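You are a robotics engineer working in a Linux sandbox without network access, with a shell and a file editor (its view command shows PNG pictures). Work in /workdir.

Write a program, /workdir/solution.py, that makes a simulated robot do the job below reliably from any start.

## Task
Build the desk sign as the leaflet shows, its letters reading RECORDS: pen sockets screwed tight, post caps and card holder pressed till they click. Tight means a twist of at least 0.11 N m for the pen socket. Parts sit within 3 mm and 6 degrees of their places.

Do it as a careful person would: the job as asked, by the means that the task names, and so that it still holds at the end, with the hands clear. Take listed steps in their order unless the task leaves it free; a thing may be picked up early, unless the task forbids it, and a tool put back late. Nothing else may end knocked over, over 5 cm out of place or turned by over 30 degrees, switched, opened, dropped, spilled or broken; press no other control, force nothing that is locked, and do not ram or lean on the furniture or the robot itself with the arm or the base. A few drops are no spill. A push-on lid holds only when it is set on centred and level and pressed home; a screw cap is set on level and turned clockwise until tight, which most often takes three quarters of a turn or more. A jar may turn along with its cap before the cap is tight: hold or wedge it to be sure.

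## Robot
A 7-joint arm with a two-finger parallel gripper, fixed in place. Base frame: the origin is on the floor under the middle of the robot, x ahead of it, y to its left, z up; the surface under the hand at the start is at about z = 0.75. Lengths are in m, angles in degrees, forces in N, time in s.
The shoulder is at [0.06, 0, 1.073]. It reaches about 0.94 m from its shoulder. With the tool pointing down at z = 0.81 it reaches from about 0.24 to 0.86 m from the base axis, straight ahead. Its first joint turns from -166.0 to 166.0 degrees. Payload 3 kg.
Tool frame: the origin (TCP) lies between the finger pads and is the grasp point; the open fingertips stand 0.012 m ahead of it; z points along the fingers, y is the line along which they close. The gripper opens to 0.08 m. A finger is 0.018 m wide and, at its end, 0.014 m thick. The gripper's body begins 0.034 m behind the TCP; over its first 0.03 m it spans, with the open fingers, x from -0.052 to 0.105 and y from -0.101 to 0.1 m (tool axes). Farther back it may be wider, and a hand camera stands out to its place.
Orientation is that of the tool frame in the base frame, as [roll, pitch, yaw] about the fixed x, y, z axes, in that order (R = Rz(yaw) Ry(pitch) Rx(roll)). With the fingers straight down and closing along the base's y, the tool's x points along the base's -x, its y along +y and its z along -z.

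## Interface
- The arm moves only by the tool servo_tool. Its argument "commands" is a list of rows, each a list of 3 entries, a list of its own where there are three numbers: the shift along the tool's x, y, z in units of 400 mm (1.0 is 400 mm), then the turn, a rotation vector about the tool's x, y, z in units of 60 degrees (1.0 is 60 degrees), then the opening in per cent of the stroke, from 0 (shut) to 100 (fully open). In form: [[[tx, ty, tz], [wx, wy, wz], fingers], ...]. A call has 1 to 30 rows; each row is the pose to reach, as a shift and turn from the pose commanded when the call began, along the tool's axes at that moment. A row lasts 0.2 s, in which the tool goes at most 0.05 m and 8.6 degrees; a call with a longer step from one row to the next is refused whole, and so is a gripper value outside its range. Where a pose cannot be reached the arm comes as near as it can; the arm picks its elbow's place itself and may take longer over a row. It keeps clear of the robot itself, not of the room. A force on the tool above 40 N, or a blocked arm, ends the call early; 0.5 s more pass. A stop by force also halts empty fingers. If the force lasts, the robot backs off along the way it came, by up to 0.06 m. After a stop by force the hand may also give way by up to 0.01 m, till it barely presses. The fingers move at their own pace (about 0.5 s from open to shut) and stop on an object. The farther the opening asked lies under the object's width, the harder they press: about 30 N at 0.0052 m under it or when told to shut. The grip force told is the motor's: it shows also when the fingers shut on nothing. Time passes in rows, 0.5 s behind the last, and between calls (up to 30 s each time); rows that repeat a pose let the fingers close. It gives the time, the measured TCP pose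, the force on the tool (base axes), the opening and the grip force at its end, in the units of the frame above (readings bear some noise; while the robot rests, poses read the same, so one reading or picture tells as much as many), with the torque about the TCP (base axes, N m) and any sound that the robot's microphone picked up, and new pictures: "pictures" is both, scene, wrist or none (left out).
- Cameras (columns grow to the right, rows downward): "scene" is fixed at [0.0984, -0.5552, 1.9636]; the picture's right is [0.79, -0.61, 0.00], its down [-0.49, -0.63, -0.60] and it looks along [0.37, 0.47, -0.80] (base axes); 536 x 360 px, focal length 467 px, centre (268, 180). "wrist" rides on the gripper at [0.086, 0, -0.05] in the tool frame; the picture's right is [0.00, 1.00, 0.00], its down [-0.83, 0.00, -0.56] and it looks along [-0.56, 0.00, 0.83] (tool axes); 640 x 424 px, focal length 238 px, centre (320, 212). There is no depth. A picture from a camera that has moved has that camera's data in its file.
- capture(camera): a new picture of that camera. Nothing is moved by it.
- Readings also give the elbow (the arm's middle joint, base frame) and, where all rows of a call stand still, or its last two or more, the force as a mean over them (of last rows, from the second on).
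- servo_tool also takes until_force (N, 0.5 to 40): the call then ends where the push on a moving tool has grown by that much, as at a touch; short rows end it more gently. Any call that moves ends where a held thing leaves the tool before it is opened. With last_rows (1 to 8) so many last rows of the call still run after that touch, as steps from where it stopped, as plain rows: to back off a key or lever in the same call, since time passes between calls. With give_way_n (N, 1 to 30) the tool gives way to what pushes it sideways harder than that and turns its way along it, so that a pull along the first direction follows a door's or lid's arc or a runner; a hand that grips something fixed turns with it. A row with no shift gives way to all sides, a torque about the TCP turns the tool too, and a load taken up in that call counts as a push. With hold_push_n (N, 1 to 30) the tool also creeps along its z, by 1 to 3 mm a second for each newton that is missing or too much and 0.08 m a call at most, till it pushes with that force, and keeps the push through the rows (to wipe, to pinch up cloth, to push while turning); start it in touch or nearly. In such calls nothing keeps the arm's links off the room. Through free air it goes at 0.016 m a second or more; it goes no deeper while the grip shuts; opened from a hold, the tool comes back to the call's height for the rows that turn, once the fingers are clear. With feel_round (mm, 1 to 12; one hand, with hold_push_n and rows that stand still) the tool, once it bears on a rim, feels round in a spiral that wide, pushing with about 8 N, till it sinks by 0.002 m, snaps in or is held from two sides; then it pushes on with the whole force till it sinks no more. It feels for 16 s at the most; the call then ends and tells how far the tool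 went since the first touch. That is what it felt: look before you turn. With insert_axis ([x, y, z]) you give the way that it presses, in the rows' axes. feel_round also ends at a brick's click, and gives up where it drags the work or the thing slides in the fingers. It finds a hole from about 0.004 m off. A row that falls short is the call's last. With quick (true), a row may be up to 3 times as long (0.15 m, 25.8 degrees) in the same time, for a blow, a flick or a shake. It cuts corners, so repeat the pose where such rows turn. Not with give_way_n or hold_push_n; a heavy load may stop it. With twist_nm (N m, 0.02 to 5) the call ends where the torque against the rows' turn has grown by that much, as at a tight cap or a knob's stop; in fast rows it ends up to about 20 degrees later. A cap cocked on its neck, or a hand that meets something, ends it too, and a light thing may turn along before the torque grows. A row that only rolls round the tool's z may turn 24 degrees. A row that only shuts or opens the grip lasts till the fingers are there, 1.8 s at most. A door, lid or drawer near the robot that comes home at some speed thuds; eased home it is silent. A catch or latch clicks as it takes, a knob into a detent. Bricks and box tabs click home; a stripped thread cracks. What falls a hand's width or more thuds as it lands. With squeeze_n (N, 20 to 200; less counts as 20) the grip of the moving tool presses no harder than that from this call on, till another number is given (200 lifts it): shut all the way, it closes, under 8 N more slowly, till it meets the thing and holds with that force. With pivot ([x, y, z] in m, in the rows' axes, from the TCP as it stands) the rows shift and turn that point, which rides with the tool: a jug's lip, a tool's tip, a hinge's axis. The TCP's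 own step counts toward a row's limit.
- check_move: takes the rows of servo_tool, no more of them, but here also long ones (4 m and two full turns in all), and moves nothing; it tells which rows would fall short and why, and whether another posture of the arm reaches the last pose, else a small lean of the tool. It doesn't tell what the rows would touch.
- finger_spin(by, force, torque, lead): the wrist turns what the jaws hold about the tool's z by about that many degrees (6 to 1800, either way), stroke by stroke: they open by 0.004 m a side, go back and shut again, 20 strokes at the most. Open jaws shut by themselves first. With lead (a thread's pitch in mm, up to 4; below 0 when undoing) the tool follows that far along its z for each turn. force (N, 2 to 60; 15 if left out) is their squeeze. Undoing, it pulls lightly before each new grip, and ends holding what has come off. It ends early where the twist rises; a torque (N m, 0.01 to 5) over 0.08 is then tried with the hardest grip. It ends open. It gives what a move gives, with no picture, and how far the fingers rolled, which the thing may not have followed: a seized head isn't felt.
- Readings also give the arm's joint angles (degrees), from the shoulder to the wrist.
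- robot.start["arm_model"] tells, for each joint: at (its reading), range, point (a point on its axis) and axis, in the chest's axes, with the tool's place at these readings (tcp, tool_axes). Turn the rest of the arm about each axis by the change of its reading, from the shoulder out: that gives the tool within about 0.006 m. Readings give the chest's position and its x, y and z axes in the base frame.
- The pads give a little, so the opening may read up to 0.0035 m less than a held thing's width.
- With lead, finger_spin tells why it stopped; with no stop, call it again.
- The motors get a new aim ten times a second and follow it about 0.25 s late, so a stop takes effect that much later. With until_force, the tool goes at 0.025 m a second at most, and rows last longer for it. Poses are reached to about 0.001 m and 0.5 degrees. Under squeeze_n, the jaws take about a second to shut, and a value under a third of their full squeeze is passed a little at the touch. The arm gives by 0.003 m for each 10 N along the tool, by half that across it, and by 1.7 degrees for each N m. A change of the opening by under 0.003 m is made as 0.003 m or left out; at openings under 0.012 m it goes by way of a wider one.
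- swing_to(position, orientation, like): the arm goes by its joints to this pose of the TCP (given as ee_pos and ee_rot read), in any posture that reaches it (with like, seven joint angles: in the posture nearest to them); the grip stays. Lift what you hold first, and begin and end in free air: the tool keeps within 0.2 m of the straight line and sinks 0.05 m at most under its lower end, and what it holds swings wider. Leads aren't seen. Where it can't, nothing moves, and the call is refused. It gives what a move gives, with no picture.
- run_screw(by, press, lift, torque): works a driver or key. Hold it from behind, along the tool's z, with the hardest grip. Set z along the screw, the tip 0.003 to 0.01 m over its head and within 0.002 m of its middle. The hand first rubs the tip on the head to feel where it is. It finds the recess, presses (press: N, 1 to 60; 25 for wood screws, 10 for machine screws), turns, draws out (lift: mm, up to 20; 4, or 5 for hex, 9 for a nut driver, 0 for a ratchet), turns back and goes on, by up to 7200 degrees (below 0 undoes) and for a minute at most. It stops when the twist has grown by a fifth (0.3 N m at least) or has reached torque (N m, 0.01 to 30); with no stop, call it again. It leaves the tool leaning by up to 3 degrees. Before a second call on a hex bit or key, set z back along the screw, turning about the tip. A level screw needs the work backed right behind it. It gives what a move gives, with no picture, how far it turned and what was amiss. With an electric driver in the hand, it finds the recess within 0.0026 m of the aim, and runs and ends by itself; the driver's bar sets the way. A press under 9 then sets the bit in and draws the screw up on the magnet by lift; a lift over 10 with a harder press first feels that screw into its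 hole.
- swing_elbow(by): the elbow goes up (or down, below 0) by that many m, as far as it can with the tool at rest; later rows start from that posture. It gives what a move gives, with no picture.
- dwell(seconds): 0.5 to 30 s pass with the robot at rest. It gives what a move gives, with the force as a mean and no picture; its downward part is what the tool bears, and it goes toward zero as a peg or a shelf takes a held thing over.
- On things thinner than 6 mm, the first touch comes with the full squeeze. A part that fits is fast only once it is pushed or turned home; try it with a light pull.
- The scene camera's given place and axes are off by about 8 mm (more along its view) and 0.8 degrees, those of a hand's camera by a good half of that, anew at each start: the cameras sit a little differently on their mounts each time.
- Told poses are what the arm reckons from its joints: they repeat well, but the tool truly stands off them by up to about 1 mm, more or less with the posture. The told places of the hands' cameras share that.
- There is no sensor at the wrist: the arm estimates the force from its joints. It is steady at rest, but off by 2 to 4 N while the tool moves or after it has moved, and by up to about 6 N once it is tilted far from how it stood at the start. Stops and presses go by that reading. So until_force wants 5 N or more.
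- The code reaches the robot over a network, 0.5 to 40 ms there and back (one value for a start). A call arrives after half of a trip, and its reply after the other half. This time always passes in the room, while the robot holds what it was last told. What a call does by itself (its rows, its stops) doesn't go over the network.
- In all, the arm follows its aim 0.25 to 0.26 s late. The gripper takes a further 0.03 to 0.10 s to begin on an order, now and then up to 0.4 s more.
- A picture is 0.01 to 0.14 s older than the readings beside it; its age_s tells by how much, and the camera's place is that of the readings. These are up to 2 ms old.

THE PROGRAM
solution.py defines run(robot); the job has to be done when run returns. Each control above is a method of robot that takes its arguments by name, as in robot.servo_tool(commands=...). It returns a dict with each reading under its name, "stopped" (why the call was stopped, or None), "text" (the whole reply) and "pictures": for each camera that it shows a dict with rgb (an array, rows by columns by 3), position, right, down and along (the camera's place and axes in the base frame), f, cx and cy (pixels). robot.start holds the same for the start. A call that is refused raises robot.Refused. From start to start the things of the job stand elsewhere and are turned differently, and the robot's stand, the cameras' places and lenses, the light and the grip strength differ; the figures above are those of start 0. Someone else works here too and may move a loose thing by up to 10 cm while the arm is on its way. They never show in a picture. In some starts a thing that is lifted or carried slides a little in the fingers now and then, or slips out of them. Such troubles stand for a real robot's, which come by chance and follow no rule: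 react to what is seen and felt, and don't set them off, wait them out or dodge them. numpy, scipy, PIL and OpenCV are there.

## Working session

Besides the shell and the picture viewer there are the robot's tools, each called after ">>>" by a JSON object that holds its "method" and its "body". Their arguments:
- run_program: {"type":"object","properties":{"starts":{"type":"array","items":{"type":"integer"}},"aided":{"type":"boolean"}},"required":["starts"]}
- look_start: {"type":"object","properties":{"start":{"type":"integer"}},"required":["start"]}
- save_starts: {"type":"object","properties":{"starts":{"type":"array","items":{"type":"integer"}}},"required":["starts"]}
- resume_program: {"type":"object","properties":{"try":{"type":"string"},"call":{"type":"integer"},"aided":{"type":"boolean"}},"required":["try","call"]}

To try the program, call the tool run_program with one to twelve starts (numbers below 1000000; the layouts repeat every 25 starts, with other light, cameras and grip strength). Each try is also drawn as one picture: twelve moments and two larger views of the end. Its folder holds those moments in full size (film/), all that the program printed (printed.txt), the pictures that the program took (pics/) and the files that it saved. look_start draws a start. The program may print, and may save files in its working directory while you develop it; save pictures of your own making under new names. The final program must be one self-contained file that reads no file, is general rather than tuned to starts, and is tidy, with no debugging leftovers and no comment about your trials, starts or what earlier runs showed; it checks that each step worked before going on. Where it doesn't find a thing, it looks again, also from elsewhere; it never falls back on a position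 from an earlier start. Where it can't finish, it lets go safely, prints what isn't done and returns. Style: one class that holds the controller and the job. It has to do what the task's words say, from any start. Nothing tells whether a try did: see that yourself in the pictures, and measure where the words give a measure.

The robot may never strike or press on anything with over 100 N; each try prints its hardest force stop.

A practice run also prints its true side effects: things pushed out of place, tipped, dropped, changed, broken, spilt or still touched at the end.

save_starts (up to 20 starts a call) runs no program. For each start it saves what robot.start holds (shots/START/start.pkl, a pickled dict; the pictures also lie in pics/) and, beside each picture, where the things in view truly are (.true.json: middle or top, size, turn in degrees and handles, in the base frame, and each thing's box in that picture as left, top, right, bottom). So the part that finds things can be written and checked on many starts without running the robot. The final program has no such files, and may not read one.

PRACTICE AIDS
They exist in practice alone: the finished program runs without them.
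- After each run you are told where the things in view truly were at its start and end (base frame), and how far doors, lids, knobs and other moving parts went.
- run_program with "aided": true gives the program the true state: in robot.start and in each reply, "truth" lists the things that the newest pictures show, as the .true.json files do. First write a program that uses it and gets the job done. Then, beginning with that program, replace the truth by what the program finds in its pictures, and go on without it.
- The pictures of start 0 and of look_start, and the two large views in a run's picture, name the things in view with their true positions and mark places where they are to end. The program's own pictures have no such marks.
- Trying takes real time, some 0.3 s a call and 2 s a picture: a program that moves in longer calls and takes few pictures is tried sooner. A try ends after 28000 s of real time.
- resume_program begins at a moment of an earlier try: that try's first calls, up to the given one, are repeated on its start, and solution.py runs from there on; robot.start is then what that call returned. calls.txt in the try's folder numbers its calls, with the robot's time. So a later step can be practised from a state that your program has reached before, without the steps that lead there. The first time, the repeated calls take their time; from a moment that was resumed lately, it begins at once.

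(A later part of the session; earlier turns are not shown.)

```bash
cd /workdir && cat src/j_job.py
```

```text
    # ------------------------------------------------------------ planning

    def cheapest(self, thing, tools, openings, costs, may_clear):
        """The best of some poses for taking a thing: its number, its cost and the things in its way."""
        near = [other for other in self.things if may_clear and other is not thing and other not in self.seated.values()
                and norm(middle(other) - middle(thing)) < 0.3]
        world, bother = self.world(thing, *near), np.array([np.inf] + [other.bother for other in near])[:, None]
        for T in self.failed:
            costs = costs + 2 * ((norm((tools - T)[:, :3, 3]) < 15 * MM) & (np.einsum('nij,ij->n', tools[:, :3, :3], T[:3, :3]) > 2.9))
        best, order = Record(cost=np.inf, number=0), np.argsort(costs)
        for some in np.split(order, range(1000, len(order), 1000)):
            if costs[some[0]] >= best.cost:
                break
            strains = self.strains(tools[some], openings[some], world, [boxes_of(other) for other in near])
            total = costs[some] + np.minimum(strains, bother).sum(0)
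            k = total.argmin()
            if total[k] < best.cost:
                best = Record(cost=total[k], number=some[k], T=inverse(thing.T) @ tools[some[k]], opening=openings[some[k]],
                              in_the_way=list(itertools.compress(near, strains[1:, k] > bother[1:, 0])))
        return best

    def plan(self, thing, seat, freely):
        """The grip to take a thing by, with its next rest unless it can go straight to the seat.

        Freely, the grip may also be askew, or need other parts to be cleared away first.
        """
        kind, options = thing.kind, grips(thing.kind)
        seating = 6 * slant_cost(options.T, seat.most_tilt if seat else 95)
        if seat:
            some, openings = np.isfinite(seating), np.broadcast_to(options.width + PLAY, seating.shape)
            seating[some] += self.strain(self.plinth.T @ seat.T @ options.T[some], openings[some], self.world(thing))
        to_go, then, stops = ways_home(kind, seating.min(0), bool(seat))
        thing.T = squared_up(thing)
        tools = thing.T @ options.T
        stop = max(stops, key=lambda stop: stop.side.T[2, :3] @ thing.T[2, :3])
        same = [side for side in steady_sides(kind) if ((side.T @ kind.twins)[:, 2, :3] @ stop.side.T[2, :3]).max() > 0.9]
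        again = REGRIP * thing.laid * bool(seat)       # what it costs more to lay it down as it lies now
        costs = slant_cost(tools, 65, 0.4) + to_go + [again * bool(rest and rest.side in same) for rest in then]
        best = self.cheapest(thing, tools.reshape(-1, 4, 4), np.tile(options.width + PLAY, len(tools)), costs.ravel(), freely)
        best.then, best.rough = then[best.number % len(then)], False
        if freely and best.cost > stop.cost + ASKEW + 1 and self.sunk(thing) < 5 * MM:
            tools, openings, askew = rough_grips(thing)
            rough = self.cheapest(thing, tools, openings, askew + stop.cost + ASKEW + again, True)
            if rough.cost < best.cost:
                best, rough.then, rough.rough = rough, stop, True
        best.least = costs.min()
        return best

    def slides(self, thing):
        """The ways to slide a part over what it rests on."""
        boxes, world, centre = boxes_of(thing), self.world(thing), middle(thing)
        if self.sunk(thing) > 3 * MM or np.ptp(corners(boxes)[:, 2]) > 60 * MM:
            return
        opening = max(np.sort(thing.kind.size)[1] - 26 * MM, 0) * (thing.kind is not PLATE)

        def room(by):
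            return clearance(moved_boxes(pose(by + 3 * MM * UP)[None], boxes), world, 0)[0]

        def strain(tools, by):
            return self.strain(shifted(tools, by + 3 * MM * UP), opening, world, 7 * MM, 2 * MM)

        for poses, risk, ways, rakes in sliding_holds(thing):
            lever = (poses[:, :3, 3] + FINGERTIP * poses[:, :3, 2] - centre) @ (thing.T[:3, 2] * [1, 1, 0])
            first = risk + strain(poses, 0) + (tilt_of(poses) / 45) ** 2 + (lever / 0.015) ** 2
            for way in ways:
                tools, costs = poses, first
                for by in np.arange(0.02, 0.11, 0.02)[:, None] * way:
                    tools, costs = tools[np.isfinite(costs)], costs[np.isfinite(costs)]
                    if (not len(tools) or room(by) < room(0) - 1.5 * MM
                            or np.ptp(self.level(centre + np.outer([0, 1], by + 0.015 * way))) > 2 * MM):
                        break
                    costs = costs + 0.4 + strain(tools, by) / 3
                    yield Record(cost=SLIDE + costs.min(), things=[thing], by=by, tool=tools[costs.argmin()],
                                 opening=opening, rakes=rakes, in_the_way=[])

    def tray_slide(self, tray, by):
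        """The way to draw a tray with the open fingers on its bare top, or to push it back by its front."""
        things, pushed = [tray] + self.load(tray), by @ self.site[:3, 1] > 0
        tools = bearing_on(place(tray.T, grid(80, 20, [TRAY_TOP])), [0])
        if pushed:
            tools = np.array([tray.T @ hand((x, -0.138, FINGERTIP + 4 * MM), yaw, tilt)
                              for x in (0, -0.03, 0.03) for yaw in (90, -90) for tilt in (0, -15, 15)])
        costs = SLIDE + norm(by) / 0.1 + norm((tools - tray.T)[:, :2, 3]) / 0.1
        for shift, world in ((0 * by, self.world()), (by, self.world(*things))):
            costs += self.strain(shifted(tools, shift + 8 * MM * UP), WIDE, world, 7 * MM, 4 * MM)
        swept = moved_boxes(np.array([pose(share * by) for share in (0.5, 1)]), boxes_of(tray)[:1])
        in_the_way = [other for other in self.things + [self.plinth]
                      if other not in things and clearance(swept, boxes_of(other), 5 * MM).min() < 5 * MM]
        return Record(cost=costs.min() + sum(other.bother for other in in_the_way), things=things,
                      by=by, tool=tools[costs.argmin()], opening=WIDE, rakes=pushed, in_the_way=in_the_way)

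    def next_move(self, thing, seat, freely, trays=(), far_sighted=False):
        """The best way to get at a thing: a grip, or a slide of it or of one of the trays to make room.

        Far-sighted, a slide of the thing may also just make room for another.
        """
        best = self.plan(thing, seat, freely)
        least = best.least
        if best.cost < least + SLIDE + 0.5:
            return best
        moves = list(self.slides(thing))
        moves += [self.tray_slide(tray, -by * self.site[:3, 1]) for tray in trays for by in (0.12, 0.17)
                  if tray not in self.drawn and norm(middle(tray) - middle(thing)) < 0.3]
        for move in sorted(moves, key=lambda move: move.cost):
            if move.cost + least < best.cost:
                poses = [other.T for other in move.things]
                shift_all(move.things, move.by)
                last = move.things[0] is thing and not far_sighted
                move.cost += (self.plan(thing, seat, False) if last else self.next_move(thing, seat, True)).cost
                for other, T in zip(move.things, poses):
                    other.T = T
                best = min(best, move, key=lambda move: move.cost)
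        return best

    # ------------------------------------------------------------ taking and putting down

    def set_fingers(self, opening, **options):
        self.opening = min(opening, WIDE)
        self.send([self.tool] * 2, **options)

    def aim(self, thing, grip):
        """The hand's pose for a grip, its fingers level where they nearly are."""
        T = thing.T @ grip.T
        return spun(T, T[:3, 3], unit(np.cross(T[:3, 1], UP)), np.degrees(T[2, 1])) if abs(T[2, 1]) < 0.05 else T

    def take(self, thing, grip, label=None):
        kind, world = thing.kind, self.world(thing)
        tool = self.aim(thing, grip)
        spare = clearance(moved_boxes(tool[None], finger_boxes(grip.opening)), world[1:], 6 * MM)[0]
        self.opening = min(grip.opening + 2 * max(spare - 2 * MM, 0), WIDE)
        away = way_out(tool)
        above = corners(boxes_of(thing))[:, 2].max() - tool[2, 3] + 28 * MM
        self.travel(shifted(tool, above * away))
        self.make_sure_of(thing, self.snap())
        if label and turn_right_way(thing, label)[1]:
            raise Trouble(f'the {kind.name} is the other way round')
        tool = self.aim(thing, grip)
        if np.isinf(tightness(tool[None], grip.opening, world, least=-1.5 * MM)[0]) or postures(self.arm, [tool])[1] < 1:
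            raise Trouble(f'the {kind.name} has moved')
        self.settle(shifted(tool, (above - 10 * MM) * away), 1 * MM, 1)
        if all(self.creep(tool, force, 4 * MM) and norm((tool - self.tool)[:3, 3]) > 3 * MM for force in (9, 6)):
            self.rise(above)
            self.forget(thing)
            raise Trouble(f'the fingers met something at the {kind.name}')
        self.refit(thing, self.snap(), 4)
        self.settle(self.aim(thing, grip), 1.2 * MM, 1)
        self.set_fingers(0, squeeze_n=kind.squeeze)
        thing.width = min(face.width for face in kind.faces) if grip.rough else grip.opening - PLAY
        if not thing.width - 4.5 * MM < self.gap < grip.opening - PLAY + 2 * MM:
            self.forget(thing)
            raise Trouble(f'the fingers did not close on the {kind.name}')
        thing.in_hand = thing.gripped = self.between_fingers(inverse(self.tool) @ thing.T, kind)
        self.held, thing.felt = thing, False
        self.rise(self.sunk(thing) + 12 * MM, 8 * MM)
        self.sidestep()

    def sidestep(self):
        """Takes the hand and what it holds out from under anything that overhangs them."""
        steps = grid(9, 9)
        columns = np.array([shifted(self.tool, step + lift * UP) for step in steps for lift in np.arange(0, 0.1, 0.01)])
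        gaps = clearance(moved_boxes(columns, self.movers()), self.world(), 6 * MM).reshape(len(steps), -1)
        here = gaps[len(steps) // 2]
        if here.min() < min(here[0] - 0.5 * MM, 4 * MM):
            self.settle(shifted(self.tool, steps[(gaps.min(1) - 0.01 * norm(steps)).argmax()]), 1 * MM, 1)

    def between_fingers(self, seen, kind):
        """A part's pose in the hand once the pads have squared and centred it."""
        faces = [face for face in kind.faces if abs(face.width - 1.5 * MM - self.gap) < 3.5 * MM]
        if not faces:
            return seen
        frames = seen @ np.vstack([kind.twins @ face.frame for face in faces])
        frame = frames[np.abs(frames[:, 1, 1]).argmax()]
        T = nudged(seen, np.r_[0, 0, 0, np.cross(frame[:3, 1], [0, np.sign(frame[1, 1]), 0])], place(seen, kind.centre))
        return shifted(T, [0, -place(T, kind.centre)[1], 0])

    def sunk(self, thing):
        """How far a thing has to rise to be out of what it stands in."""
        boxes, world = boxes_of(thing), self.world(thing, *[top for top in self.fixtures if top.kind is LEAFLET])
        lifts = np.arange(0, 0.07, 0.002)
        gaps = clearance(moved_boxes(np.array([pose(lift * UP) for lift in lifts]), boxes), world, MM)
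        return lifts[np.argmax(gaps > 0)]

    def check_hold(self, view):
        """Fits the held thing's pose in the hand to a picture; it may have turned or slid, but hardly upward."""
        thing, axes = self.held, self.tool[:3, :3]
        kind, blockers, gripped = thing.kind, self.blockers(thing), self.tool @ thing.gripped

        def risen(T):
            return max(((T - gripped) @ inverse(thing.gripped))[2, 3] - 2 * MM, 0) / 0.03
        T, match = sighted(kind, thing.T, view, blockers, (3, 0.3, 0.5) if thing.felt else (1, 0.3, 1.5), (0.5, 1.5, 0.5), axes)
        found = [(match - risen(T), match, T)]
        across = unit(np.cross(middle(thing) - view.T[:3, 3], axes[:, 1]))
        shifts = np.vstack([np.outer(np.arange(-8, 8.1, 0.6), way) for way in (across, UP)]) * MM
        starts = [(thing.T, 30), (gripped, 3)] + [(shifted(thing.T, -sag * MM * UP), 9) for sag in (12, 24, 36)]
        for start, swing in starts if found[0][0] < 0.8 else ():
            turns = [spun(start, self.tool[:3, 3], axes[:, 1], angle) for angle in range(-swing, swing + 1, 3)]
            start = best_start(kind, turns, [view], blockers, shifts, 120, False)[0]
            other, match = sighted(kind, start, view, blockers, (3, 0.3, 4), (0.5, 10, 0.5), axes)
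            moved = norm(turn_between(T, other)) / 200 + norm((other - T)[:3] @ [*kind.centre, 1]) / 0.2
            found.append((match - risen(other) - moved - 0.06 - 0.1 * thing.felt, match, other))
        _, thing.score, thing.T = max(found, key=lambda fitted: fitted[0])
        thing.in_hand, thing.felt = inverse(self.tool) @ thing.T, False
        read(thing, view, blockers)

    def square_up(self):
        """Stands the held plate on the free desk, which levels it, and grips it anew as high as at first."""
        thing, world = self.held, self.world()
        thing.in_hand = thing.gripped
        stands = np.array([pose(spot) @ turn('z', heading(thing.T[:3, 0])) for spot in self.free_spots(400)[:40]])
        tools = stands @ inverse(thing.in_hand)
        cost = self.strain(tools, WIDE / 2, world) + np.arange(len(tools)) / 10
        cost[clearance(moved_boxes(stands, thing.kind.boxes), world[1:], 20 * MM) < 20 * MM] = np.inf
        if np.isinf(cost.min()):
            raise Trouble(f'there is no room to stand the {thing.kind.name}')
        tool = tools[cost.argmin()]
        self.rise(0.04)
        self.travel(shifted(tool, 0.09 * UP))
        self.creep(shifted(tool, 30 * MM * UP), 15, 4 * MM)
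        self.creep(shifted(tool, -6 * MM * UP), 15, 1.5 * MM)
        self.ease_off()
        self.set_fingers(self.gap + 8 * MM)
        self.creep(tool, 9, 3 * MM)
        self.set_fingers(0)
        self.feel_slide(self.site[2, 3])
        self.rise(0.02)
        self.check_hold(self.snap())
        thing.gripped = thing.in_hand

    def feel_slide(self, height):
        """Takes it that the held thing has slid in the fingers, as it bears with its pose at this height."""
        thing = self.held
        thing.T = self.tool @ thing.in_hand
        thing.T = shifted(thing.T, (height - thing.T[2, 3]) * UP)
        thing.in_hand, thing.felt = inverse(self.tool) @ thing.T, True

    def carry(self, goal, room):
        """Takes the held thing to a pose with some room under it, the last of the way down by feel."""
        tool = goal @ inverse(self.held.in_hand)
        if not same_pose(tool, self.tool, 10, 8):
            self.travel(shifted(tool, SAG * UP), 6 * MM)
        if self.creep(tool, 9, 4 * MM):
            self.feel_slide(goal[2, 3] - room)
            self.rise(room, 8 * MM)
        else:
            self.settle(tool, 1 * MM)

    def let_go(self):
        self.ease_off()
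        thing, self.held = self.held, None
        thing.T = self.tool @ thing.in_hand
        self.set_fingers(self.gap + PLAY + 1.5 * MM)
        self.rise(max(corners(boxes_of(thing))[:, 2].max() - self.tool[2, 3], 0) + 30 * MM, 10 * MM)
< truncated lines 254-306 >
...the free desk."""
        thing = self.held
        for _ in range(3):
            goal, flat = self.resting_place(rest, reach)
            self.carry(shifted(goal, 14 * MM * UP), 14 * MM)
            self.check_hold(self.snap())
            if norm(turn_between(thing.T, goal)) < 6:
                break
        self.creep(shifted(goal, 6 * MM * UP) @ inverse(thing.in_hand), 9, 4 * MM)
        self.creep(shifted(goal, -12 * MM * UP) @ inverse(thing.in_hand), 6, 0.7 * MM)
        flat = shifted(flat, (middle(thing) - place(flat, thing.kind.centre)) * [1, 1, 0])
        self.let_go()
        thing.T, thing.laid = flat, thing.laid + 1
        self.make_sure_of(thing, self.snap())

    # ------------------------------------------------------------ seating

    def seat_seen(self, seat, view):
        """The seat's pose as a picture from close by shows it."""
        T, hosts = self.plinth.T @ seat.T, [self.seated[host] for host in seat.hosts]
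        if hosts:
            for host in hosts:
                self.refit(host, view, 4)
            off = [(host.T - self.plinth.T @ place_of.T)[:3, 3] for host, place_of in zip(hosts, seat.hosts)]
            return shifted(T, np.clip(np.mean(off, 0), -MM, MM) * [1, 1, 0])
        near = norm(PLINTH.edges[:, :3] - seat.T[:3, 3]) < 0.06
        rims = make_shape([PLINTH.edges[near]], [PLINTH.boxes])
        blockers = boxes_of(*self.things)
        blockers[:, 3, :3] += 1.5 * MM
        return fit(rims, self.plinth.T, [view], blockers, (1, 1, 0.01, 0.01, 0.01, 0.01), (3, 2, 2))[0] @ seat.T

    def bring_over(self, seat):
        """Holds the thing just over its seat; gives the thing's pose when it is in."""
        thing, checked, squared = self.held, False, False
        tools = self.plinth.T @ seat.T @ thing.kind.twins @ inverse(thing.in_hand)
        cost = self.strain(tools, self.gap + PLAY, self.world(), 4 * MM, -1 * MM)
        cost += np.array([norm(turn_between(self.tool, T)) for T in tools]) / 240
        cost += norm(((tools @ CAMERA) - self.plinth.T)[:, :2, 3]) / 0.1
        cost[1:] += 4 * (thing.kind in (PLATE, PACK))       # these keep their fronts to the front
        if not np.isfinite(cost.min()):
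            raise Trouble(f'the {thing.kind.name} cannot be seated as it is held')
        twin = thing.kind.twins[cost.argmin()]
        goal = self.plinth.T @ seat.T @ twin
        over = (seat.depth + 14 * MM) * UP
        for _ in range(5):
            self.carry(shifted(goal, over), 14 * MM)
            view = self.snap()
            self.check_hold(view)
            if thing.kind is PLATE and not squared and (thing.score < 0.5 or not same_pose(thing.in_hand, thing.gripped, 2, 1.3)):
                self.square_up()
                squared = True
                continue
            if self.follow_up(self.plinth, [view], False) < 0.3 and not checked:
                self.check_plinth()
                goal, checked = self.plinth.T @ seat.T @ twin, True
                continue
            goal = self.seat_seen(seat, view) @ twin
            if same_pose(shifted(goal, over), thing.T, 3, 3):
                return goal
        raise Trouble(f'the {thing.kind.name} does not come over its seat')

    def insert(self, seat, proud=0.0):
        """Sets the held thing into its seat, but for so many mm; gives the hand's pose when it is home."""
        thing, bottom = self.held, np.inf
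        for feel in (2.5, 4, 5):
            goal = self.bring_over(seat)
            tool, sank = goal @ inverse(thing.in_hand), False
            self.settle(shifted(tool, (seat.depth + 4 * MM) * UP), 0.4 * MM, 2)
            self.creep(shifted(tool, -2 * MM * UP))
            if (self.tool - tool)[2, 3] > (proud + 1.5) * MM:
                sank = self.send([self.tool] * 3, hold_push_n=10, feel_round=feel, insert_axis=(-self.tool[2, :3]).tolist())
                self.creep(shifted(self.tool, ((tool - self.tool)[2, 3] - 2 * MM) * UP))
            short = (self.tool - tool)[2, 3]
            if short < (proud + 2) * MM:
                return tool
            if sank and abs(self.tool[2, 3] - bottom) < 1 * MM and seat.how == 'insert' and thing.kind is not PLATE:
                self.feel_slide(goal[2, 3])
                return self.tool
            bottom = self.tool[2, 3] if sank else np.inf
            if short > seat.depth + 1.5 * MM and thing.kind is not PLATE:
                self.feel_slide(goal[2, 3] + seat.depth)
            self.rise(max(goal[2, 3] + seat.depth - thing.T[2, 3], 0) + 14 * MM, 8 * MM)
            if thing.kind is PLATE:
                self.square_up()
        raise Trouble(f'the {thing.kind.name} does not go in')

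    def press(self, seat):
        """Sets the held thing on its seat and presses it till it clicks."""
        thing, self.clicked = self.held, False
        self.insert(seat, 3)
        self.send([self.tool] * 12, hold_push_n=30)
        if not self.clicked:
            self.let_go()
            top = shifted(self.tool, place(self.plinth.T @ seat.T, thing.kind.size * UP) + FINGERTIP * UP - self.tool[:3, 3])
            self.set_fingers(0)
            self.travel(hand(top[:3, 3] + 10 * MM * UP, yaw_and_lean(top)[0]), 1 * MM)
            self.creep(shifted(self.tool, -14 * MM * UP))
            self.send([self.tool] * 12, hold_push_n=30)
            if not self.clicked:
                self.creep(shifted(self.tool, -4 * MM * UP), 12, 0.5 * MM)
            self.rise(0.04)
        if not self.clicked:
            raise Trouble(f'the {thing.kind.name} did not click')
        self.fastened.add(seat)

    def screw(self, seat):
        """Sets the held thing on its stud and turns it till it is tight."""
        thing, tool = self.held, self.insert(seat, 4.5)
        self.settle(shifted(tool, (self.tool - tool)[2, 3] * UP), 0.7 * MM, 1)
        self.held, thing.T, rolled = None, self.plinth.T @ seat.T, 0
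        for _ in range(3):
            self.note(self.robot.finger_spin(by=1080, force=15, torque=0.16, lead=1.25))
            rolled += self.reply.get('fingers rolled', 0)
            if self.reply['stopped']:
                break
        self.opening = self.gap
        self.rise(0.05, 10 * MM)
        self.check_plinth()
        if rolled < 1000 or rolled > 3000:
            self.forget(thing)
            raise Trouble(f'the {thing.kind.name} did not take the thread')
        self.fastened.add(seat)

    def misfit(self, thing, seat):
        """How far a part is from its seat, as a share of what the leaflet allows."""
        goal = self.plinth.T @ seat.T
        angle = min(norm(turn_between(thing.T, T)) for T in goal @ thing.kind.twins)
        if thing.kind.round:
            angle = np.degrees(np.arccos(min(thing.T[2, 2], 1)))
        return max(norm(middle(thing) - place(goal, thing.kind.centre)) / (3 * MM), angle / 6)

    def sits(self, thing, seat, view):
        """Whether a picture shows the part in its seat."""
        self.follow_up(self.plinth, [view], False)
        thing.T = self.plinth.T @ seat.T
        seen = self.refit(thing, view, 6) and self.misfit(thing, seat) < 2
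        if not (seen and thing.kind.wobble > 1):
            thing.T = self.plinth.T @ seat.T
        return seen

    def seat_held(self, seat):
        """Brings the held thing home, lets it go and sees that it sits."""
        thing = self.held
        self.tried += [seat] * (seat not in self.tried)
        getattr(self, seat.how)(seat)
        self.seated[seat] = thing
        if self.held:
            self.let_go()
        if seat in self.fastened:
            thing.T = self.plinth.T @ seat.T
        elif not (self.sits(thing, seat, self.snap())
                  or any(self.sits(thing, seat, view) for view in self.look_round(middle(thing), 80, 240, 3))):
            self.forget(thing)
            raise Trouble(f'the {thing.kind.name} does not seem to sit')

    def handle(self, thing, seat):
        """Brings a thing one step nearer to its seat or, with no seat, out of the way."""
        kind, move = thing.kind, self.next_move(thing, seat, bool(seat), self.trays * bool(seat))
        for slack in (0, 1.5 * MM, 3 * MM) if seat else ():
            if not np.isfinite(move.cost):
                self.slack = slack
                move = self.next_move(thing, seat, True, self.trays, True)
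        if not np.isfinite(move.cost):
            thing.bother = np.inf
            if seat:
                self.forget(thing)
            raise Trouble(f'there is no room to take the {kind.name}')
        if move.in_the_way:
            self.handle(move.in_the_way[0], None)
        elif hasattr(move, 'by'):
            self.slide(move)
        else:
            self.failed.append(thing.T @ move.T)
            self.take(thing, move, seat.label if seat and len(kind.ways) > 1 and (kind.tells or kind.prints) else None)
            self.failed.pop()
            if move.then:
                self.put_aside(move.then, 400 if seat else 120)
            else:
                self.seat_held(seat)

    def work_on(self, seat):
        self.slack = 0.0
        if self.held and self.held.kind is seat.kind:
            self.seat_held(seat)
            return
        thing = self.choose(seat)
        if seat.how == 'insert' and self.misfit(thing, seat) < 0.8 + thing.kind.wobble / 3:
            self.seated[seat] = thing
        else:
            self.handle(thing, seat)

    def loose(self, kind):
        return [thing for thing in self.things if thing.kind is kind and thing not in self.seated.values()]

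    def choose(self, seat):
        """A loose part for the seat, known well enough to be taken."""
        kind = seat.kind
        if kind is LETTER or not self.loose(kind) or self.last in self.lost[-1:]:
            self.seek(kind)
        loose = self.loose(kind)
        if not loose:
            raise Trouble(f'no {kind.name} is to be seen')
        if kind is LETTER:
            self.last = self.choose_letter(loose, seat)
            return self.last
        if self.last not in loose:
            self.last = min(loose, key=lambda thing: self.plan(thing, seat, False).cost if len(loose) > 1 else 0)
            if kind.hides_itself:
                self.look_again(self.last)
        thing = self.last
        if len(kind.ways) > 1 and (kind.tells or kind.prints):
            self.inspect(thing, lambda: turn_right_way(thing)[0] > 0.3)
            turn_right_way(thing)
        return thing

    def choose_letter(self, loose, seat):
        """The block that reads as the seat's letter, with all the open seats in mind."""
        seats = [seat] + [other for other in SEATS if other.kind is LETTER and other not in (seat, *self.seated)]
        for _ in range(len(loose)):
            worth = np.array([[thing.evidence[:, LETTER.labels.index(other.label)].max() for other in seats] for thing in loose])
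            worth[:, 0] = np.where(worth[:, 0] > 1, 1.05, 1) * worth[:, 0]
            rows, columns = linear_sum_assignment(-worth)
            thing = loose[rows[columns.argmin()]]
            if self.last in loose and LETTER.labels[self.last.evidence.max(0).argmax()] == seat.label:
                thing = self.last

            def sure():
                best = thing.evidence.max(0)
                return (turn_right_way(thing, seat.label)[0] > 0.6
                        and best[LETTER.labels.index(seat.label)] > max(np.sort(best)[-2] + 0.6, 1.0))
            self.inspect(thing, sure)
            if sure():
                return thing
            if thing.evidence.max() < 1:
                if any(alike(thing, other) for other in self.lost):
                    self.handle(thing, None)
                else:
                    self.forget(thing)
                break
        raise Trouble(f'no letter reads {seat.label}')

    def recover(self):
        """Gets the hand clear after some trouble, and empty if what it holds can be put down."""
        thing = self.held
        if not thing:
            self.set_fingers(self.gap + 6 * MM)
            self.rise(np.clip(DESK + 0.13 - self.tool[2, 3], 0, 0.04))
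            return
        self.rise(self.sunk(thing) + 10 * MM, 8 * MM)
        if thing.kind is PLATE:     # it could not be taken up again if it fell flat
            return
        stops = ways_home(thing.kind, np.zeros(len(grips(thing.kind).cost)), False)[2]
        self.put_aside(min(stops, key=lambda rest: lay_down(thing, rest.side)[0]))

    def attempt(self, step, *details):
        """Does a step, and recovers if it goes wrong."""
        for action in (lambda: step(*details), self.recover):
            try:
                return action()
            except (Trouble, self.robot.Refused) as trouble:
                print(trouble)

    def look_over(self):
        """Looks the sign over from the front; what isn't seen in its seat is no longer taken for home."""
        views = self.tour([((0.6 * x, 0), (x, -130)) for x in (120, 0, -120)], 250)
        self.follow_up(self.plinth, views)
        self.review(views)

    def open_seats(self):
        return [seat for seat in SEATS if seat not in self.seated]

    def build(self):
        """Works through the leaflet till each part is seen to be home, or a seat has had its tries."""
        tries = dict.fromkeys(SEATS, 15)
        for _ in range(3):
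            while self.open_seats():
                seat = self.open_seats()[0]
                if tries[seat] <= 0:
                    return
                self.attempt(self.work_on, seat)
                tries[seat] -= 1 if self.loose(seat.kind) else 3
            self.attempt(self.look_over)
            if not self.open_seats():
                return

    def push_back(self, tray):
        """Slides a tray back to where it stood."""
        by = self.drawn[tray] - middle(tray)
        if norm(by) > 15 * MM:
            move = self.tray_slide(tray, by * min(0.175 / norm(by), 1))
            if not np.isfinite(move.cost) or move.in_the_way:
                raise Trouble('a tray cannot be pushed back')
            self.slide(move)

    def leave(self):
        """Sets down what the hand still holds, and takes the hand clear of the desk."""
        if self.held:
            self.travel(shifted(self.tool, self.free_spots(400)[0] + 0.15 * UP - self.tool[:3, 3]))
            self.creep(shifted(self.tool, -0.16 * UP), stride=4 * MM)
            self.let_go()
        self.travel(self.site @ hand((0, -0.2, 0.25), 90))

    def run(self):
        try:
            self.find_plinth()
            self.survey()
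        except (Trouble, self.robot.Refused) as trouble:
            print(trouble)
        else:
            self.build()
            for tray in 2 * list(self.drawn) * (not self.held):
                self.attempt(self.push_back, tray)
            self.attempt(self.leave)
        undone = [f'{seat.kind.name} {seat.label}'.strip() for seat in self.open_seats()]
        print('not done: ' + ', '.join(undone) if undone else 'the sign is built')


def run(robot):
    SignBuilder(robot).run()
```

```bash
cd /workdir && sed -n 250,310p src/j_job.py; cat dev/lg.sh; cat dev/off.py; cat dev/rv.py
```

```text
        thing, self.held = self.held, None
        thing.T = self.tool @ thing.in_hand
        self.set_fingers(self.gap + PLAY + 1.5 * MM)
        self.rise(max(corners(boxes_of(thing))[:, 2].max() - self.tool[2, 3], 0) + 30 * MM, 10 * MM)

    def slide(self, move):
        """Draws a part or a tray along with the fingertips."""
        thing, tool, self.opening = move.things[0], move.tool, move.opening
        is_tray, before = thing in self.trays, middle(thing)
        self.travel(shifted(tool, 25 * MM * UP), 1 * MM)
        if not is_tray:
            self.make_sure_of(thing, self.snap())
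            tool = shifted(tool, middle(thing) - before)
        self.settle(shifted(tool, 15 * MM * UP), 1 * MM, 1)
        if move.rakes:
            self.creep(tool, 9, 3 * MM)
            self.creep(shifted(self.tool, move.by + 4 * MM * unit(move.by)), 12, 3 * MM)
            shift_all(move.things, move.by)
        elif self.creep(shifted(tool, -6 * MM * UP), 5, 1 * MM):
            push = dict(hold_push_n=22 if is_tray else 7, insert_axis=(-self.tool[2, :3]).tolist())
            self.send([self.tool] * 6, **push)
            self.send(waypoints(self.tool, shifted(self.tool, move.by), stride=6 * MM), **push)
            shift_all(move.things, move.by)
        self.rise(0.05)
        if is_tray:
            self.drawn.setdefault(thing, before)
            self.follow_up(thing, [self.look_near(thing.T, (0, 0, 0), (0, -40, 260))])
        else:
            self.make_sure_of(thing, self.snap(), 20)

    def free_spots(self, reach):
        """Points of the bare desk in front, up to reach (mm) aside: first those with room that are handy."""
        spots = place(self.site, np.array([(x, y, 0) for x in range(-reach, reach + 1, 40) for y in (-180, -220, -260)]) * MM)
        room = np.minimum(point_gaps(spots, self.world()[1:]).min(1), 0.09)
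        cramped = np.maximum(0.56 - norm(spots[:, :2]), 0)
        return spots[np.argsort(cramped - room + 0.02 * norm(spots - self.tool[:3, 3]) + (room < 0.05))]

    def resting_place(self, rest, reach):
        """Where on the free desk to let the held thing go, turned for the next grip, and how it then rests."""
        thing, world, opening = self.held, self.world(), self.gap + PLAY
        _, side, flat = lay_down(thing, rest.side)
        best = (np.inf, None)
        for rank, spot in enumerate(self.free_spots(reach)[:24:2]):
            stands = pose(spot) @ spins(15)
            tools = stands @ side @ inverse(thing.in_hand)
            cost = self.strain(tools, opening, world, 4 * MM, -2 * MM) / 2 + rank / 4
            cost += np.array([norm(turn_between(self.tool, T)) for T in tools]) / 180
            cost += np.minimum(self.strain(stands @ rest.side.T @ rest.grip, opening, world), 20)
            best = min(best, (cost.min(), stands[cost.argmin()]), key=lambda pair: pair[0])
            if best[0] < rank / 4 + 1:
                break
        if best[1] is None:
            raise Trouble(f'the {thing.kind.name} cannot be put down so')
        return best[1] @ side, best[1] @ flat

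    def put_aside(self, rest, reach=400):
        """Puts the held thing down on the free desk."""
        thing = self.held
        for _ in range(3):
            goal, flat = self.resting_place(rest, reach)
            self.carry(shifted(goal, 14 * MM * UP), 14 * MM)
#!/bin/bash
# lg.sh RUN FROMPATTERN [lines] [width]
f=$(ls -d runs/$1 runs/$1* 2>/dev/null | head -1)/log.txt
awk -v p="$2" '$0~p{s=1} s' $f | grep -v "^  File\|^    [a-z(~]\|^        " | sed "s/,\? *{\?'stops so far': '[^']*'}\?//" | grep -v "servo_  z .* gap [0-9.]* *$" | uniq | head -${3:-60} | cut -c1-${4:-170}
"""exec this for offline work on a run: thaw(run, call) gives the builder's state."""
_n=__name__; __name__='x'
exec(open('dev/rv.py').read())
for _f in ['\n'.join(open(f).read() for f in sorted(glob.glob('src/[h-z]_*.py'))), open('dev/hook.py').read()]: exec(_f)
del print; __name__=_n
def thaw(X,n):
    B=Dev.__new__(Dev); vars(B).update(Unpick(io.BytesIO(X['states'][n])).load()); B.robot=Record(calls=[]); B.clicked=False; vars(B).pop('haze',0); vars(B).setdefault('drawn',{}); B.slack=0
    for t in B.things+B.fixtures: t.bother=getattr(t.kind,'bother',np.inf); t.felt=False; vars(t).setdefault('laid',0); vars(t).setdefault('gripped',t.in_hand); vars(t).setdefault('lay',t.T)
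    vars(B).setdefault('failed',[]); vars(B).setdefault('chance',np.random.default_rng(0))
    return B
"""rv.py RUN [half=mm] N N ... : the pictures of those calls, cut round the fitted thing, with the fit drawn."""
import sys,pickle,glob,os
for f in sorted(glob.glob('src/[a-g]_*.py')): exec(compile(open(f).read(),f,'exec'))
from PIL import Image
KIND={k.name:k for k in PARTS}
def rundir(n): 
    g=glob.glob(f'runs/{n}*' if '_' not in n else f'runs/{n}'); return g[0]
def load_run(n):
    d=rundir(n); D=pickle.load(open(d+'/calls.pkl','rb')); start,calls=D[:2]
    files=sorted(glob.glob(d+'/pics/*.png'),key=lambda f:int(os.path.basename(f).split('_')[0])); files=[f for f in files if not os.path.basename(f).startswith('000')]
    it=iter(files[len(files)-sum(len(r['pictures']) for _,_,r in calls):])
    for name,k,r in calls:
        for c,p in r['pictures'].items(): p['file']=next(it)
    return start,calls,(D[2] if len(D)>2 else {})
def view_of(calls,n,mount=np.eye(4)):
    p=dict(calls[n-1][2]['pictures']['wrist']); p['rgb']=np.array(Image.open(p['file']).convert('RGB'))
    r=[c[2] for c in calls[:n] if c[0]!='capture'][-1]
    v=make_view(p,pose(r['ee_pos'],Rotation.from_euler('xyz',r['ee_rot'],degrees=True).as_matrix()),r['finger_gap']); v.T=v.told@mount; return v
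def crop(v,X,half,size=320,gam=.8):
    c=project(v,np.array(X)); d=norm(np.array(X)-v.T[:3,3]); h=half*MM*v.f/d; s=size/2/h
    M=np.array([[-s,0,size/2+s*c[0]],[0,-s,size/2+s*c[1]]])
    im=cv2.warpAffine(v.rgb,M,(size,size),flags=cv2.INTER_CUBIC).clip(0,255)
    return (255*(im/255)**gam).astype(np.uint8),M
def dots(im,M,sh,T,v,col=(255,0,255),blockers=NO_BOXES):
    for p in edges_in_view(sh,T,v,blockers).pixels: cv2.circle(im,tuple(np.round(M@[*p,1]).astype(int).tolist()),1 if len(im)>330 else 0,col,-1)
def sheet(ims,cols,out='v/a.png'):
    ims=list(ims)
    while len(ims)%cols: ims.append(np.zeros_like(ims[0]))
    Image.fromarray(np.vstack([np.hstack(ims[k:k+cols]) for k in range(0,len(ims),cols)])).save(out)
if __name__=='__main__':
    start,calls,X=load_run(sys.argv[1]); a=sys.argv[2:]; o=dict(x.split('=') for x in a if '=' in x); ims=[]
    size=int(o.get('size',320))
    for n in [int(x) for x in a if '=' not in x]:
        n=next(k for k in range(n,len(calls)+1) if 'wrist' in calls[k-1][2]['pictures'])
        v=view_of(calls,n,X.get('mount',np.eye(4))); tr=[t for t in X.get('trace',[]) if t[0]==n]
        if o.get('full'): im=np.ascontiguousarray(v.rgb[::-1,::-1]); M=np.array([[-1,0,639],[0,-1,423.]])
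        else: im,M=crop(v,place(tr[0][2],KIND[tr[0][1]].centre) if tr and tr[0][1] in KIND else v.tool[:3,3],float(o.get('half',50)),size)
        for _,name,T in tr*int(o.get('dots',1)): dots(im,M,KIND.get(name,PLINTH),T,v,(255,0,255) if name in KIND else (0,255,0))
        cv2.putText(im,str(n),(2,12),0,.45,(0,255,255)); ims.append(im)
    sheet(ims,min(len(ims),int(o.get('cols',2 if o.get('full') else 1280//size))))
```

```bash
cd /workdir && cat src/c_parts.py; cat dev/hook.py
```

```text
# ---------------------------------------------------------------- the things
# Sizes are in mm. A thing's frame has its origin under its middle, z up and y to its back.

DESK = 0.75
NO_BOXES = np.zeros((0, 4, 4))
SAME = np.eye(4)[None]


def make_shape(edges, boxes, hides_itself=False, round=False, pivot=None, **more):
    boxes = np.vstack(boxes)
    ends = corners(boxes)
    centre = (ends.min(0) + ends.max(0)) / 2
    return Record(edges=np.vstack(edges), boxes=boxes, hides_itself=hides_itself, round=round, centre=centre,
                  pivot=centre if pivot is None else pivot, size=np.ptp(ends, axis=0), **more)


PLINTH_TOP, TRAY_TOP = 24, 14
SLOTS = [(40 * k, -60) for k in range(-3, 4)]
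STUDS = [(76, -6), (130, -6)]
POST_HOLES = [(-89.5, 58), (89.5, 58)]
POT_SEAT, HOLDER_SEAT, INKPOT_SEAT = (-126, -6), (-51, -6), (20, -6)

PLINTH = make_shape(
    [recess(rectangle(27, 17, *slot), 14, 22) for slot in SLOTS]
    + [recess(rectangle(19.4, 19.4, *hole), 8, 22) for hole in POST_HOLES]
    + [recess(outline, 16, 22) for outline in (
        circle(37, *POT_SEAT), rectangle(51, 31.2, *HOLDER_SEAT), rectangle(32, 25.1, *INKPOT_SEAT))]
    + [moved_edges(at(*stud), prism(circle(6.2), PLINTH_TOP, 32.3)[::2]) for stud in STUDS],
    [block(320, 160, 0, PLINTH_TOP)] + [block(6, 6, 0, 33, at(*stud)) for stud in STUDS])

LETTER_TRAY = make_shape([prism(rectangle(260, 240), 0, TRAY_TOP, 4)], [block(260, 240, 0, TRAY_TOP)])
FITTINGS_TRAY = make_shape(
    [LETTER_TRAY.edges, prism(rectangle(109, 29, -65, 85), TRAY_TOP, 32, 4),
     prism(rectangle(109, 29, 70, 85), TRAY_TOP, 50, 4)],
    [LETTER_TRAY.boxes, block(110, 30, 0, 32, at(-65, 85)), block(110, 30, 0, 50, at(70, 85))], True)

SLOPE = turn('x', 52.5)
LEAFLET = make_shape(
    [moved_edges(SLOPE, edge_rows([*a, 4], [*b, 4], UP, UP, HOLLOW, -out, 4))
     for a, b, out, _ in sides(rectangle(425, 320, 0, 162))],
    [box((-214, 214), (0, 335), (-200, 5), SLOPE)], core=box((-170, 170), (0, 335), (-200, 5), SLOPE))

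# Seen from the plinth: the desk, and the room that the hand leaves to what else stands on it.
SURROUNDINGS = np.vstack([
    box((-1500, 1500), (-500, 900), (-100, 0)), box((0, 400), (0, 470), (0, 100), at(494, -55, 0, -5)),
    box((-900, -520), (150, 420), (0, 90)), box((-900, 900), (360, 900), (0, 330))])


def spins(step):
    return np.array([turn('z', angle) for angle in range(0, 360, step)])


def with_flip(poses, height):
    """The poses, and the same with the part end over end."""
    return np.vstack([poses, poses @ at(z=height) @ turn('x', 180)])


def jaw_faces(width, breadth, low, high, heights, frame=np.eye(4), cost=0.0):
    """Two faces to grip, width apart along the frame's y; the heights are where on them."""
    return Record(width=width * MM, breadth=breadth, low=low, high=high, heights=heights, frame=frame, cost=cost)


def make_part(name, count, colour, edges, boxes, twins, faces, ways=SAME, hides_itself=False, **more):
    """Twins are the turns that leave a part the same; ways are those that only keep its outline."""
    more = {'fill': 0.75, 'probes': (7,), 'squeeze': 200, 'bother': 6, 'wobble': 0.01, 'labels': ' ',
            'prints': [], 'tells': [], **more}
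    return make_shape(edges, boxes, hides_itself, len(twins) > 4, name=name, count=count, colour=colour,
                      twins=twins, ways=ways, faces=faces, cache={}, **more)


ACROSS = turn('z', 90)
HOLDER_SECTION = [(-15, 0), (15, 0), (15, 34), (7, 34), (7, 12), (-7, 12), (-7, 34), (-15, 34)]

SOCKET = make_part(
    'pen socket', 2, 'brass', [prism(circle(22), 0, 48)], [drum(22, 0, 48)], spins(15),
    [jaw_faces(22, 8, 0, 48, (8, 16, 24, 32, 40)),
     jaw_faces(48, 16, -8, 8, (0,), at(z=24) @ turn('x', 90), 1.5)], with_flip(SAME, 48))
POST = make_part(
    'post', 2, 'steel', [prism(rectangle(18, 18), 0, 88, 3)], [block(18, 18, 0, 88)], SAME,
    [jaw_faces(18, 18, 0, 88, (10, 27, 44, 61, 78), frame, cost) for frame, cost in ((np.eye(4), 0), (ACROSS, 0.3))],
    with_flip(spins(90), 88), fill=0.2, probes=(10, 84))
PLATE = make_part(
    'name plate', 1, 'teal', [prism(rectangle(172, 5), 0, 60, 4)], [block(172, 5, 0, 60)], spins(180),
    [jaw_faces(5, 130, 0, 60, (10, 30, 48), at(-21))], with_flip(SAME, 60), fill=0.4, bother=np.inf)
CAP = make_part(
    'post cap', 2, 'brass', [prism(rectangle(25, 25), 0, 14)], [block(25, 25, 0, 14)], spins(90),
    [jaw_faces(25, 25, 0, 14, (7,))], with_flip(SAME, 14))
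HOLDER = make_part(
    'card holder', 1, 'grey',
    [moved_edges(ACROSS @ turn('x', 90), prism(HOLDER_SECTION, -25, 25)),
     *(edge_rows([*a, 12], [*b, 12], out, out, HOLLOW) for a, b, out, _ in sides(rectangle(50, 30)))],
    [block(50, 30, 0, 12), box((-25, 25), (-15, -7), (0, 34)), box((-25, 25), (7, 15), (0, 34))], spins(180),
    [jaw_faces(30, 50, 0, 34, (10, 17, 24)), jaw_faces(50, 8, 0, 34, (10, 17, 24), ACROSS @ at(11), 0.5)],
    hides_itself=True)
INKPOT = make_part(
    'inkpot', 1, 'violet', [prism(rectangle(29, 22.3), 0, 37), prism(circle(21), 37, 53.5)],
    [block(30, 23, 0, 38), drum(21, 38, 54)], spins(180),
    [jaw_faces(23, 28, 0, 37, (12, 20, 28)), jaw_faces(30, 21, 0, 37, (12, 20, 28), ACROSS, 0.3)],
    hides_itself=True, fill=0.3)
POT = make_part(
    'clip pot', 1, 'orange', [prism(circle(35.7), 0, 34)], [drum(36, 0, 34)], spins(15),
    [jaw_faces(36, 8, 0, 34, (10, 17, 24))], with_flip(SAME, 34))
PACK = make_part(
    'card pack', 1, 'mint', [prism(rectangle(88, 12), 0, 52, 3)], [block(88, 12, 0, 52)], spins(180),
    [jaw_faces(12, 88, 0, 52, (10, 26, 42)), jaw_faces(52, 12, -44, 44, (-32, 0, 32), at(z=26) @ turn('y', 90) @ ACROSS, 3.0)],
    with_flip(SAME, 52), squeeze=20, bother=20)
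LETTER = make_part(
    'letter', 7, 'ivory', [prism(rectangle(25.8, 15.8), 0, 44)], [block(26, 16, 0, 44)], SAME,
    [jaw_faces(16, 26, 0, 44, (7, 14, 22, 30, 37)), jaw_faces(26, 16, 0, 44, (7, 14, 22, 30, 37), ACROSS, 0.3)],
    with_flip(spins(180), 44), probes=(7, 40))
PEN_EDGES = [barrel(2, 10, 1, 13), barrel(10.4, 10.2, 14, 90), barrel(10, 7.4, 92, 131), mouth(circle(7), 131.5),
             *(edge_rows([*a, z], [*b, z], out, out, HOLLOW) for a, b, out, _ in list(sides(circle(10.6)))[::2] for z in (58.5, 63))]
RED_PEN, BLUE_PEN = (make_part(
    f'{colour} pen', 1, colour, PEN_EDGES, [drum(10, 0, 132)], spins(15), [jaw_faces(10, 8, 0, 132, (66, 92, 112))],
    with_flip(SAME, 132), bother=np.inf, wobble=3, pivot=33 * MM * UP)
    for colour in ('red', 'blue'))
PARTS = [PLATE, PACK, RED_PEN, BLUE_PEN, POST, INKPOT, POT, SOCKET, CAP, HOLDER, LETTER]

# Where the trays have seats for parts: the tray, the part and its pose in the tray.
BERTHS = ([(0, LETTER, at(x, -85, 8)) for x in (-90, -30, 30, 90)] + [(0, LETTER, at(x, -20, 8)) for x in (-60, 0, 60)]
          + [(0, POST, at(x, 48, 8)) for x in (-95, -40)]
          + [(0, PLATE, at(0, 100, 8)), (1, PACK, at(-65, 85, 18))]
          + [(1, pen, at(x, 85, 18)) for x in (39, 99) for pen in (RED_PEN, BLUE_PEN)])
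import pickle, time, traceback, functools
LOG, EXTRA, STATE, EXPERIMENT, OFFSET = [], {'trace': [], 'states': {}}, None, None, 0
import io, base64
SHARED = {n: v for n, v in globals().items() if isinstance(v, Record) and n.isupper()}
SHARED.update({'SEAT%d' % k: v for k, v in enumerate(globals().get('SEATS', []))})
class Pick(pickle.Pickler):
    def persistent_id(s, o):
        if isinstance(o, Record): return next((n for n, v in SHARED.items() if v is o), None)
    def reducer_override(s, o):
        return NotImplemented
class Unpick(pickle.Unpickler):
    def persistent_load(s, n): return SHARED[n]
    def find_class(s, m, n): return Record if n == 'Record' else super().find_class(m, n)
import sys, types
sys.modules.setdefault('rec', types.ModuleType('rec')).Record = Record; Record.__module__ = 'rec'
def freeze(B):
    f = io.BytesIO(); Pick(f).dump({k: v for k, v in vars(B).items() if k not in ('robot', 'reply')}); return f.getvalue()
import builtins
def log(*a): LOG.append(' '.join(map(str, a)))
def print(*a): log('PRINT', *a)
class Spy:
    def __init__(s, robot):
        s.robot, s.start, s.Refused, s.calls, s.pics = robot, robot.start, robot.Refused, [('skip', {}, {'pictures': {}})] * OFFSET, 0
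    def __getattr__(s, name):
        def call(**k):
            r = getattr(s.robot, name)(**k)
            slim = {a: b for a, b in r.items() if a != 'pictures'}
            slim['pictures'] = {c: {a: b for a, b in p.items() if a != 'rgb'} for c, p in (r.get('pictures') or {}).items()}
            s.calls.append((name, k, slim))
            o = ' '.join('%s=%s' % (a[:9], b) for a, b in k.items() if a not in ('commands', 'camera', 'insert_axis', 'squeeze_n'))
            extra = {a: b for a, b in r.items() if a not in ('time_s', 'ee_pos', 'ee_rot', 'ft_force', 'torque', 'finger_gap', 'finger_force', 'joint angles', 'elbow', 'chest position', 'chest axes', 'text', 'pictures', 'stopped', 'truth') and not a.startswith(('joints allow', 'stopped in', 'mean force', 'stops so'))}
            if name not in ('capture', 'swing_elbow') and (o or extra or r.get('stopped')):
                log('     #%d' % len(s.calls), name[:6], o, 'z %.1f' % (r['ee_pos'][2] * 1000 - 750), 'F', r['ft_force'], 'gap %.1f' % (r['finger_gap'] * 1000), (r.get('stopped') or '').replace('stopped in ', '').replace('the force on the tool changed by as much as was asked', 'touch').split(';')[0], extra or '')
            return r
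        return call
def brief(T, P):
    U = inverse(P) @ T; e = Rotation.from_matrix(U[:3, :3]).as_euler('xyz', degrees=True)
    return '(%.1f %.1f %.1f | %.1f %.1f %.1f)' % (*U[:3, 3] / MM, *e)
def delta(A, B, c=np.zeros(3), axes=np.eye(3)):
    return '[%.1f %.1f %.1f | %.1f %.1f %.1f]' % (*(place(B, c) - place(A, c)) @ axes / MM, *turn_between(A, B) @ axes)
class Dev(SignBuilder):
    def keep(s): EXTRA['states'][len(s.robot.calls)] = freeze(s)
    def work_on(s, seat):
        s.keep(); log('STEP', s.n(), SEATS.index(seat), seat.kind.name, seat.label); return super().work_on(seat)
    def misfit(s, thing, seat):
        m = super().misfit(thing, seat)
        if m < 3: log('   misfit %.2f' % m)
        return m
    def forget(s, thing): log('  FORGET', s.n(), thing.kind.name, brief(thing.T, s.site)); super().forget(thing)
    def adopt(s, *a):
        k = len(s.things); super().adopt(*a)
        if EXTRA.get('surveyed') or STATE:
            for t in s.things[k:]: log('  FOUND', s.n(), t.kind.name, '%.2f' % t.score, brief(t.T, s.site))
    def bring_over(s, *a): s.keep(); log('  OVER', s.n()); r = s.goal = super().bring_over(*a); s.keep(); return r
    def n(s): return '#%d' % len(s.robot.calls)
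    def tr(s, name, T): EXTRA['trace'].append((len(s.robot.calls), name, T)); EXTRA.update(mount=s.mount, gains=s.gains, plinth=s.site)
    def survey(s):
        super().survey(); EXTRA['surveyed'] = 1; log('SURVEY', s.n(), 'plinth', np.round(s.site[:3, 3], 4), round(heading(s.site[:3, 0]), 2), ' '.join(f'{t.kind.name[-6:]}:{t.score:.2f}' for t in s.things), 'missing', [k.name for k in PARTS if s.missing(k)])
    def refit(s, thing, view, *a):
        T = thing.T
        try: return super().refit(thing, view, *a)
        finally: s.tr(thing.kind.name, thing.T); log('   refit', s.n(), thing.kind.name, '%.2f' % thing.score, brief(thing.T, s.site), delta(T, thing.T, thing.kind.centre, s.site[:3, :3]), np.round(np.sort(np.max(thing.evidence, 1))[::-1][:2], 1) if len(thing.evidence) > 1 else '')
    def check_hold(s, view):
        T = s.held.T; super().check_hold(view); s.tr(s.held.kind.name, s.held.T); log('   hold', s.n(), '%.2f' % s.held.score, delta(T, s.held.T, s.held.kind.centre, s.tool[:3, :3]))
    def seat_seen(s, seat, view):
        T = super().seat_seen(seat, view); log('   seat', delta(s.plinth.T @ seat.T, T, axes=s.site[:3, :3])); return T
    def take(s, thing, grip, label=None):
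        log('  TAKE', s.n(), thing.kind.name, label, brief(thing.T, s.site), 'tool', brief(thing.T @ grip.T, s.site), 'open %.0f cost %.1f' % (grip.opening / MM, grip.cost), 'rough' if grip.rough else 'aside' if grip.then else 'home', 'cpu %.0f' % time.process_time())
        super().take(thing, grip, label)
    def slide(s, m):
        log('  SLIDE', s.n(), 'tray' if m.things[0] in s.trays else m.things[0].kind.name, brief(m.things[0].T, s.site), 'by', np.round(m.by @ s.site[:3, :3] / MM), 'tool', brief(m.tool, s.site), 'cost %.1f' % m.cost); super().slide(m)
    def insert(s, seat, *a):
        r = super().insert(seat, *a); log('   inserted', s.n(), delta(s.goal, s.held.T, axes=s.site[:3, :3])); return r
    def follow_up(s, top, views, *a):
        T = top.T; m = super().follow_up(top, views, *a); s.tr('plinth', s.plinth.T); log('   follow', s.n(), 'plinth' if top is s.plinth else 'tray', '%.2f' % m, delta(T, top.T, axes=s.site[:3, :3])); return m
    def seek(s, kind):
        m = s.missing(kind); super().seek(kind)
        if m: log('  SEEK', s.n(), kind.name, m, '->', s.missing(kind))
def run(robot):
    spy = Spy(robot)
    try:
        if STATE:
            B = Dev.__new__(Dev); vars(B).update(Unpick(io.BytesIO(base64.b64decode(STATE))).load()); B.robot = spy
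            vars(B).pop('haze', 0); vars(B).setdefault('drawn', {})
            B.reply = robot.start
            (EXPERIMENT or Dev.build)(B)
        else: (EXPERIMENT or Dev.run)(Dev(spy))
    except BaseException as e:
        log(traceback.format_exc()[-1500:]); log('CRASH', repr(e))
    finally:
        log('calls', len(spy.calls), 'cpu %.0f' % time.process_time())
        builtins.print('; '.join([l[:100].replace('PRINT ', '') for l, m in zip(LOG, [0] + LOG) if l.startswith(('PRINT', 'Traceb', 'calls', 'CRASH'))][-6:]))
        open('log.txt', 'w').write('\n'.join(LOG) + '\n')
        if type(robot).__name__ != 'Replay': pickle.dump((robot.start, spy.calls, EXTRA), open('calls.pkl', 'wb'))
```

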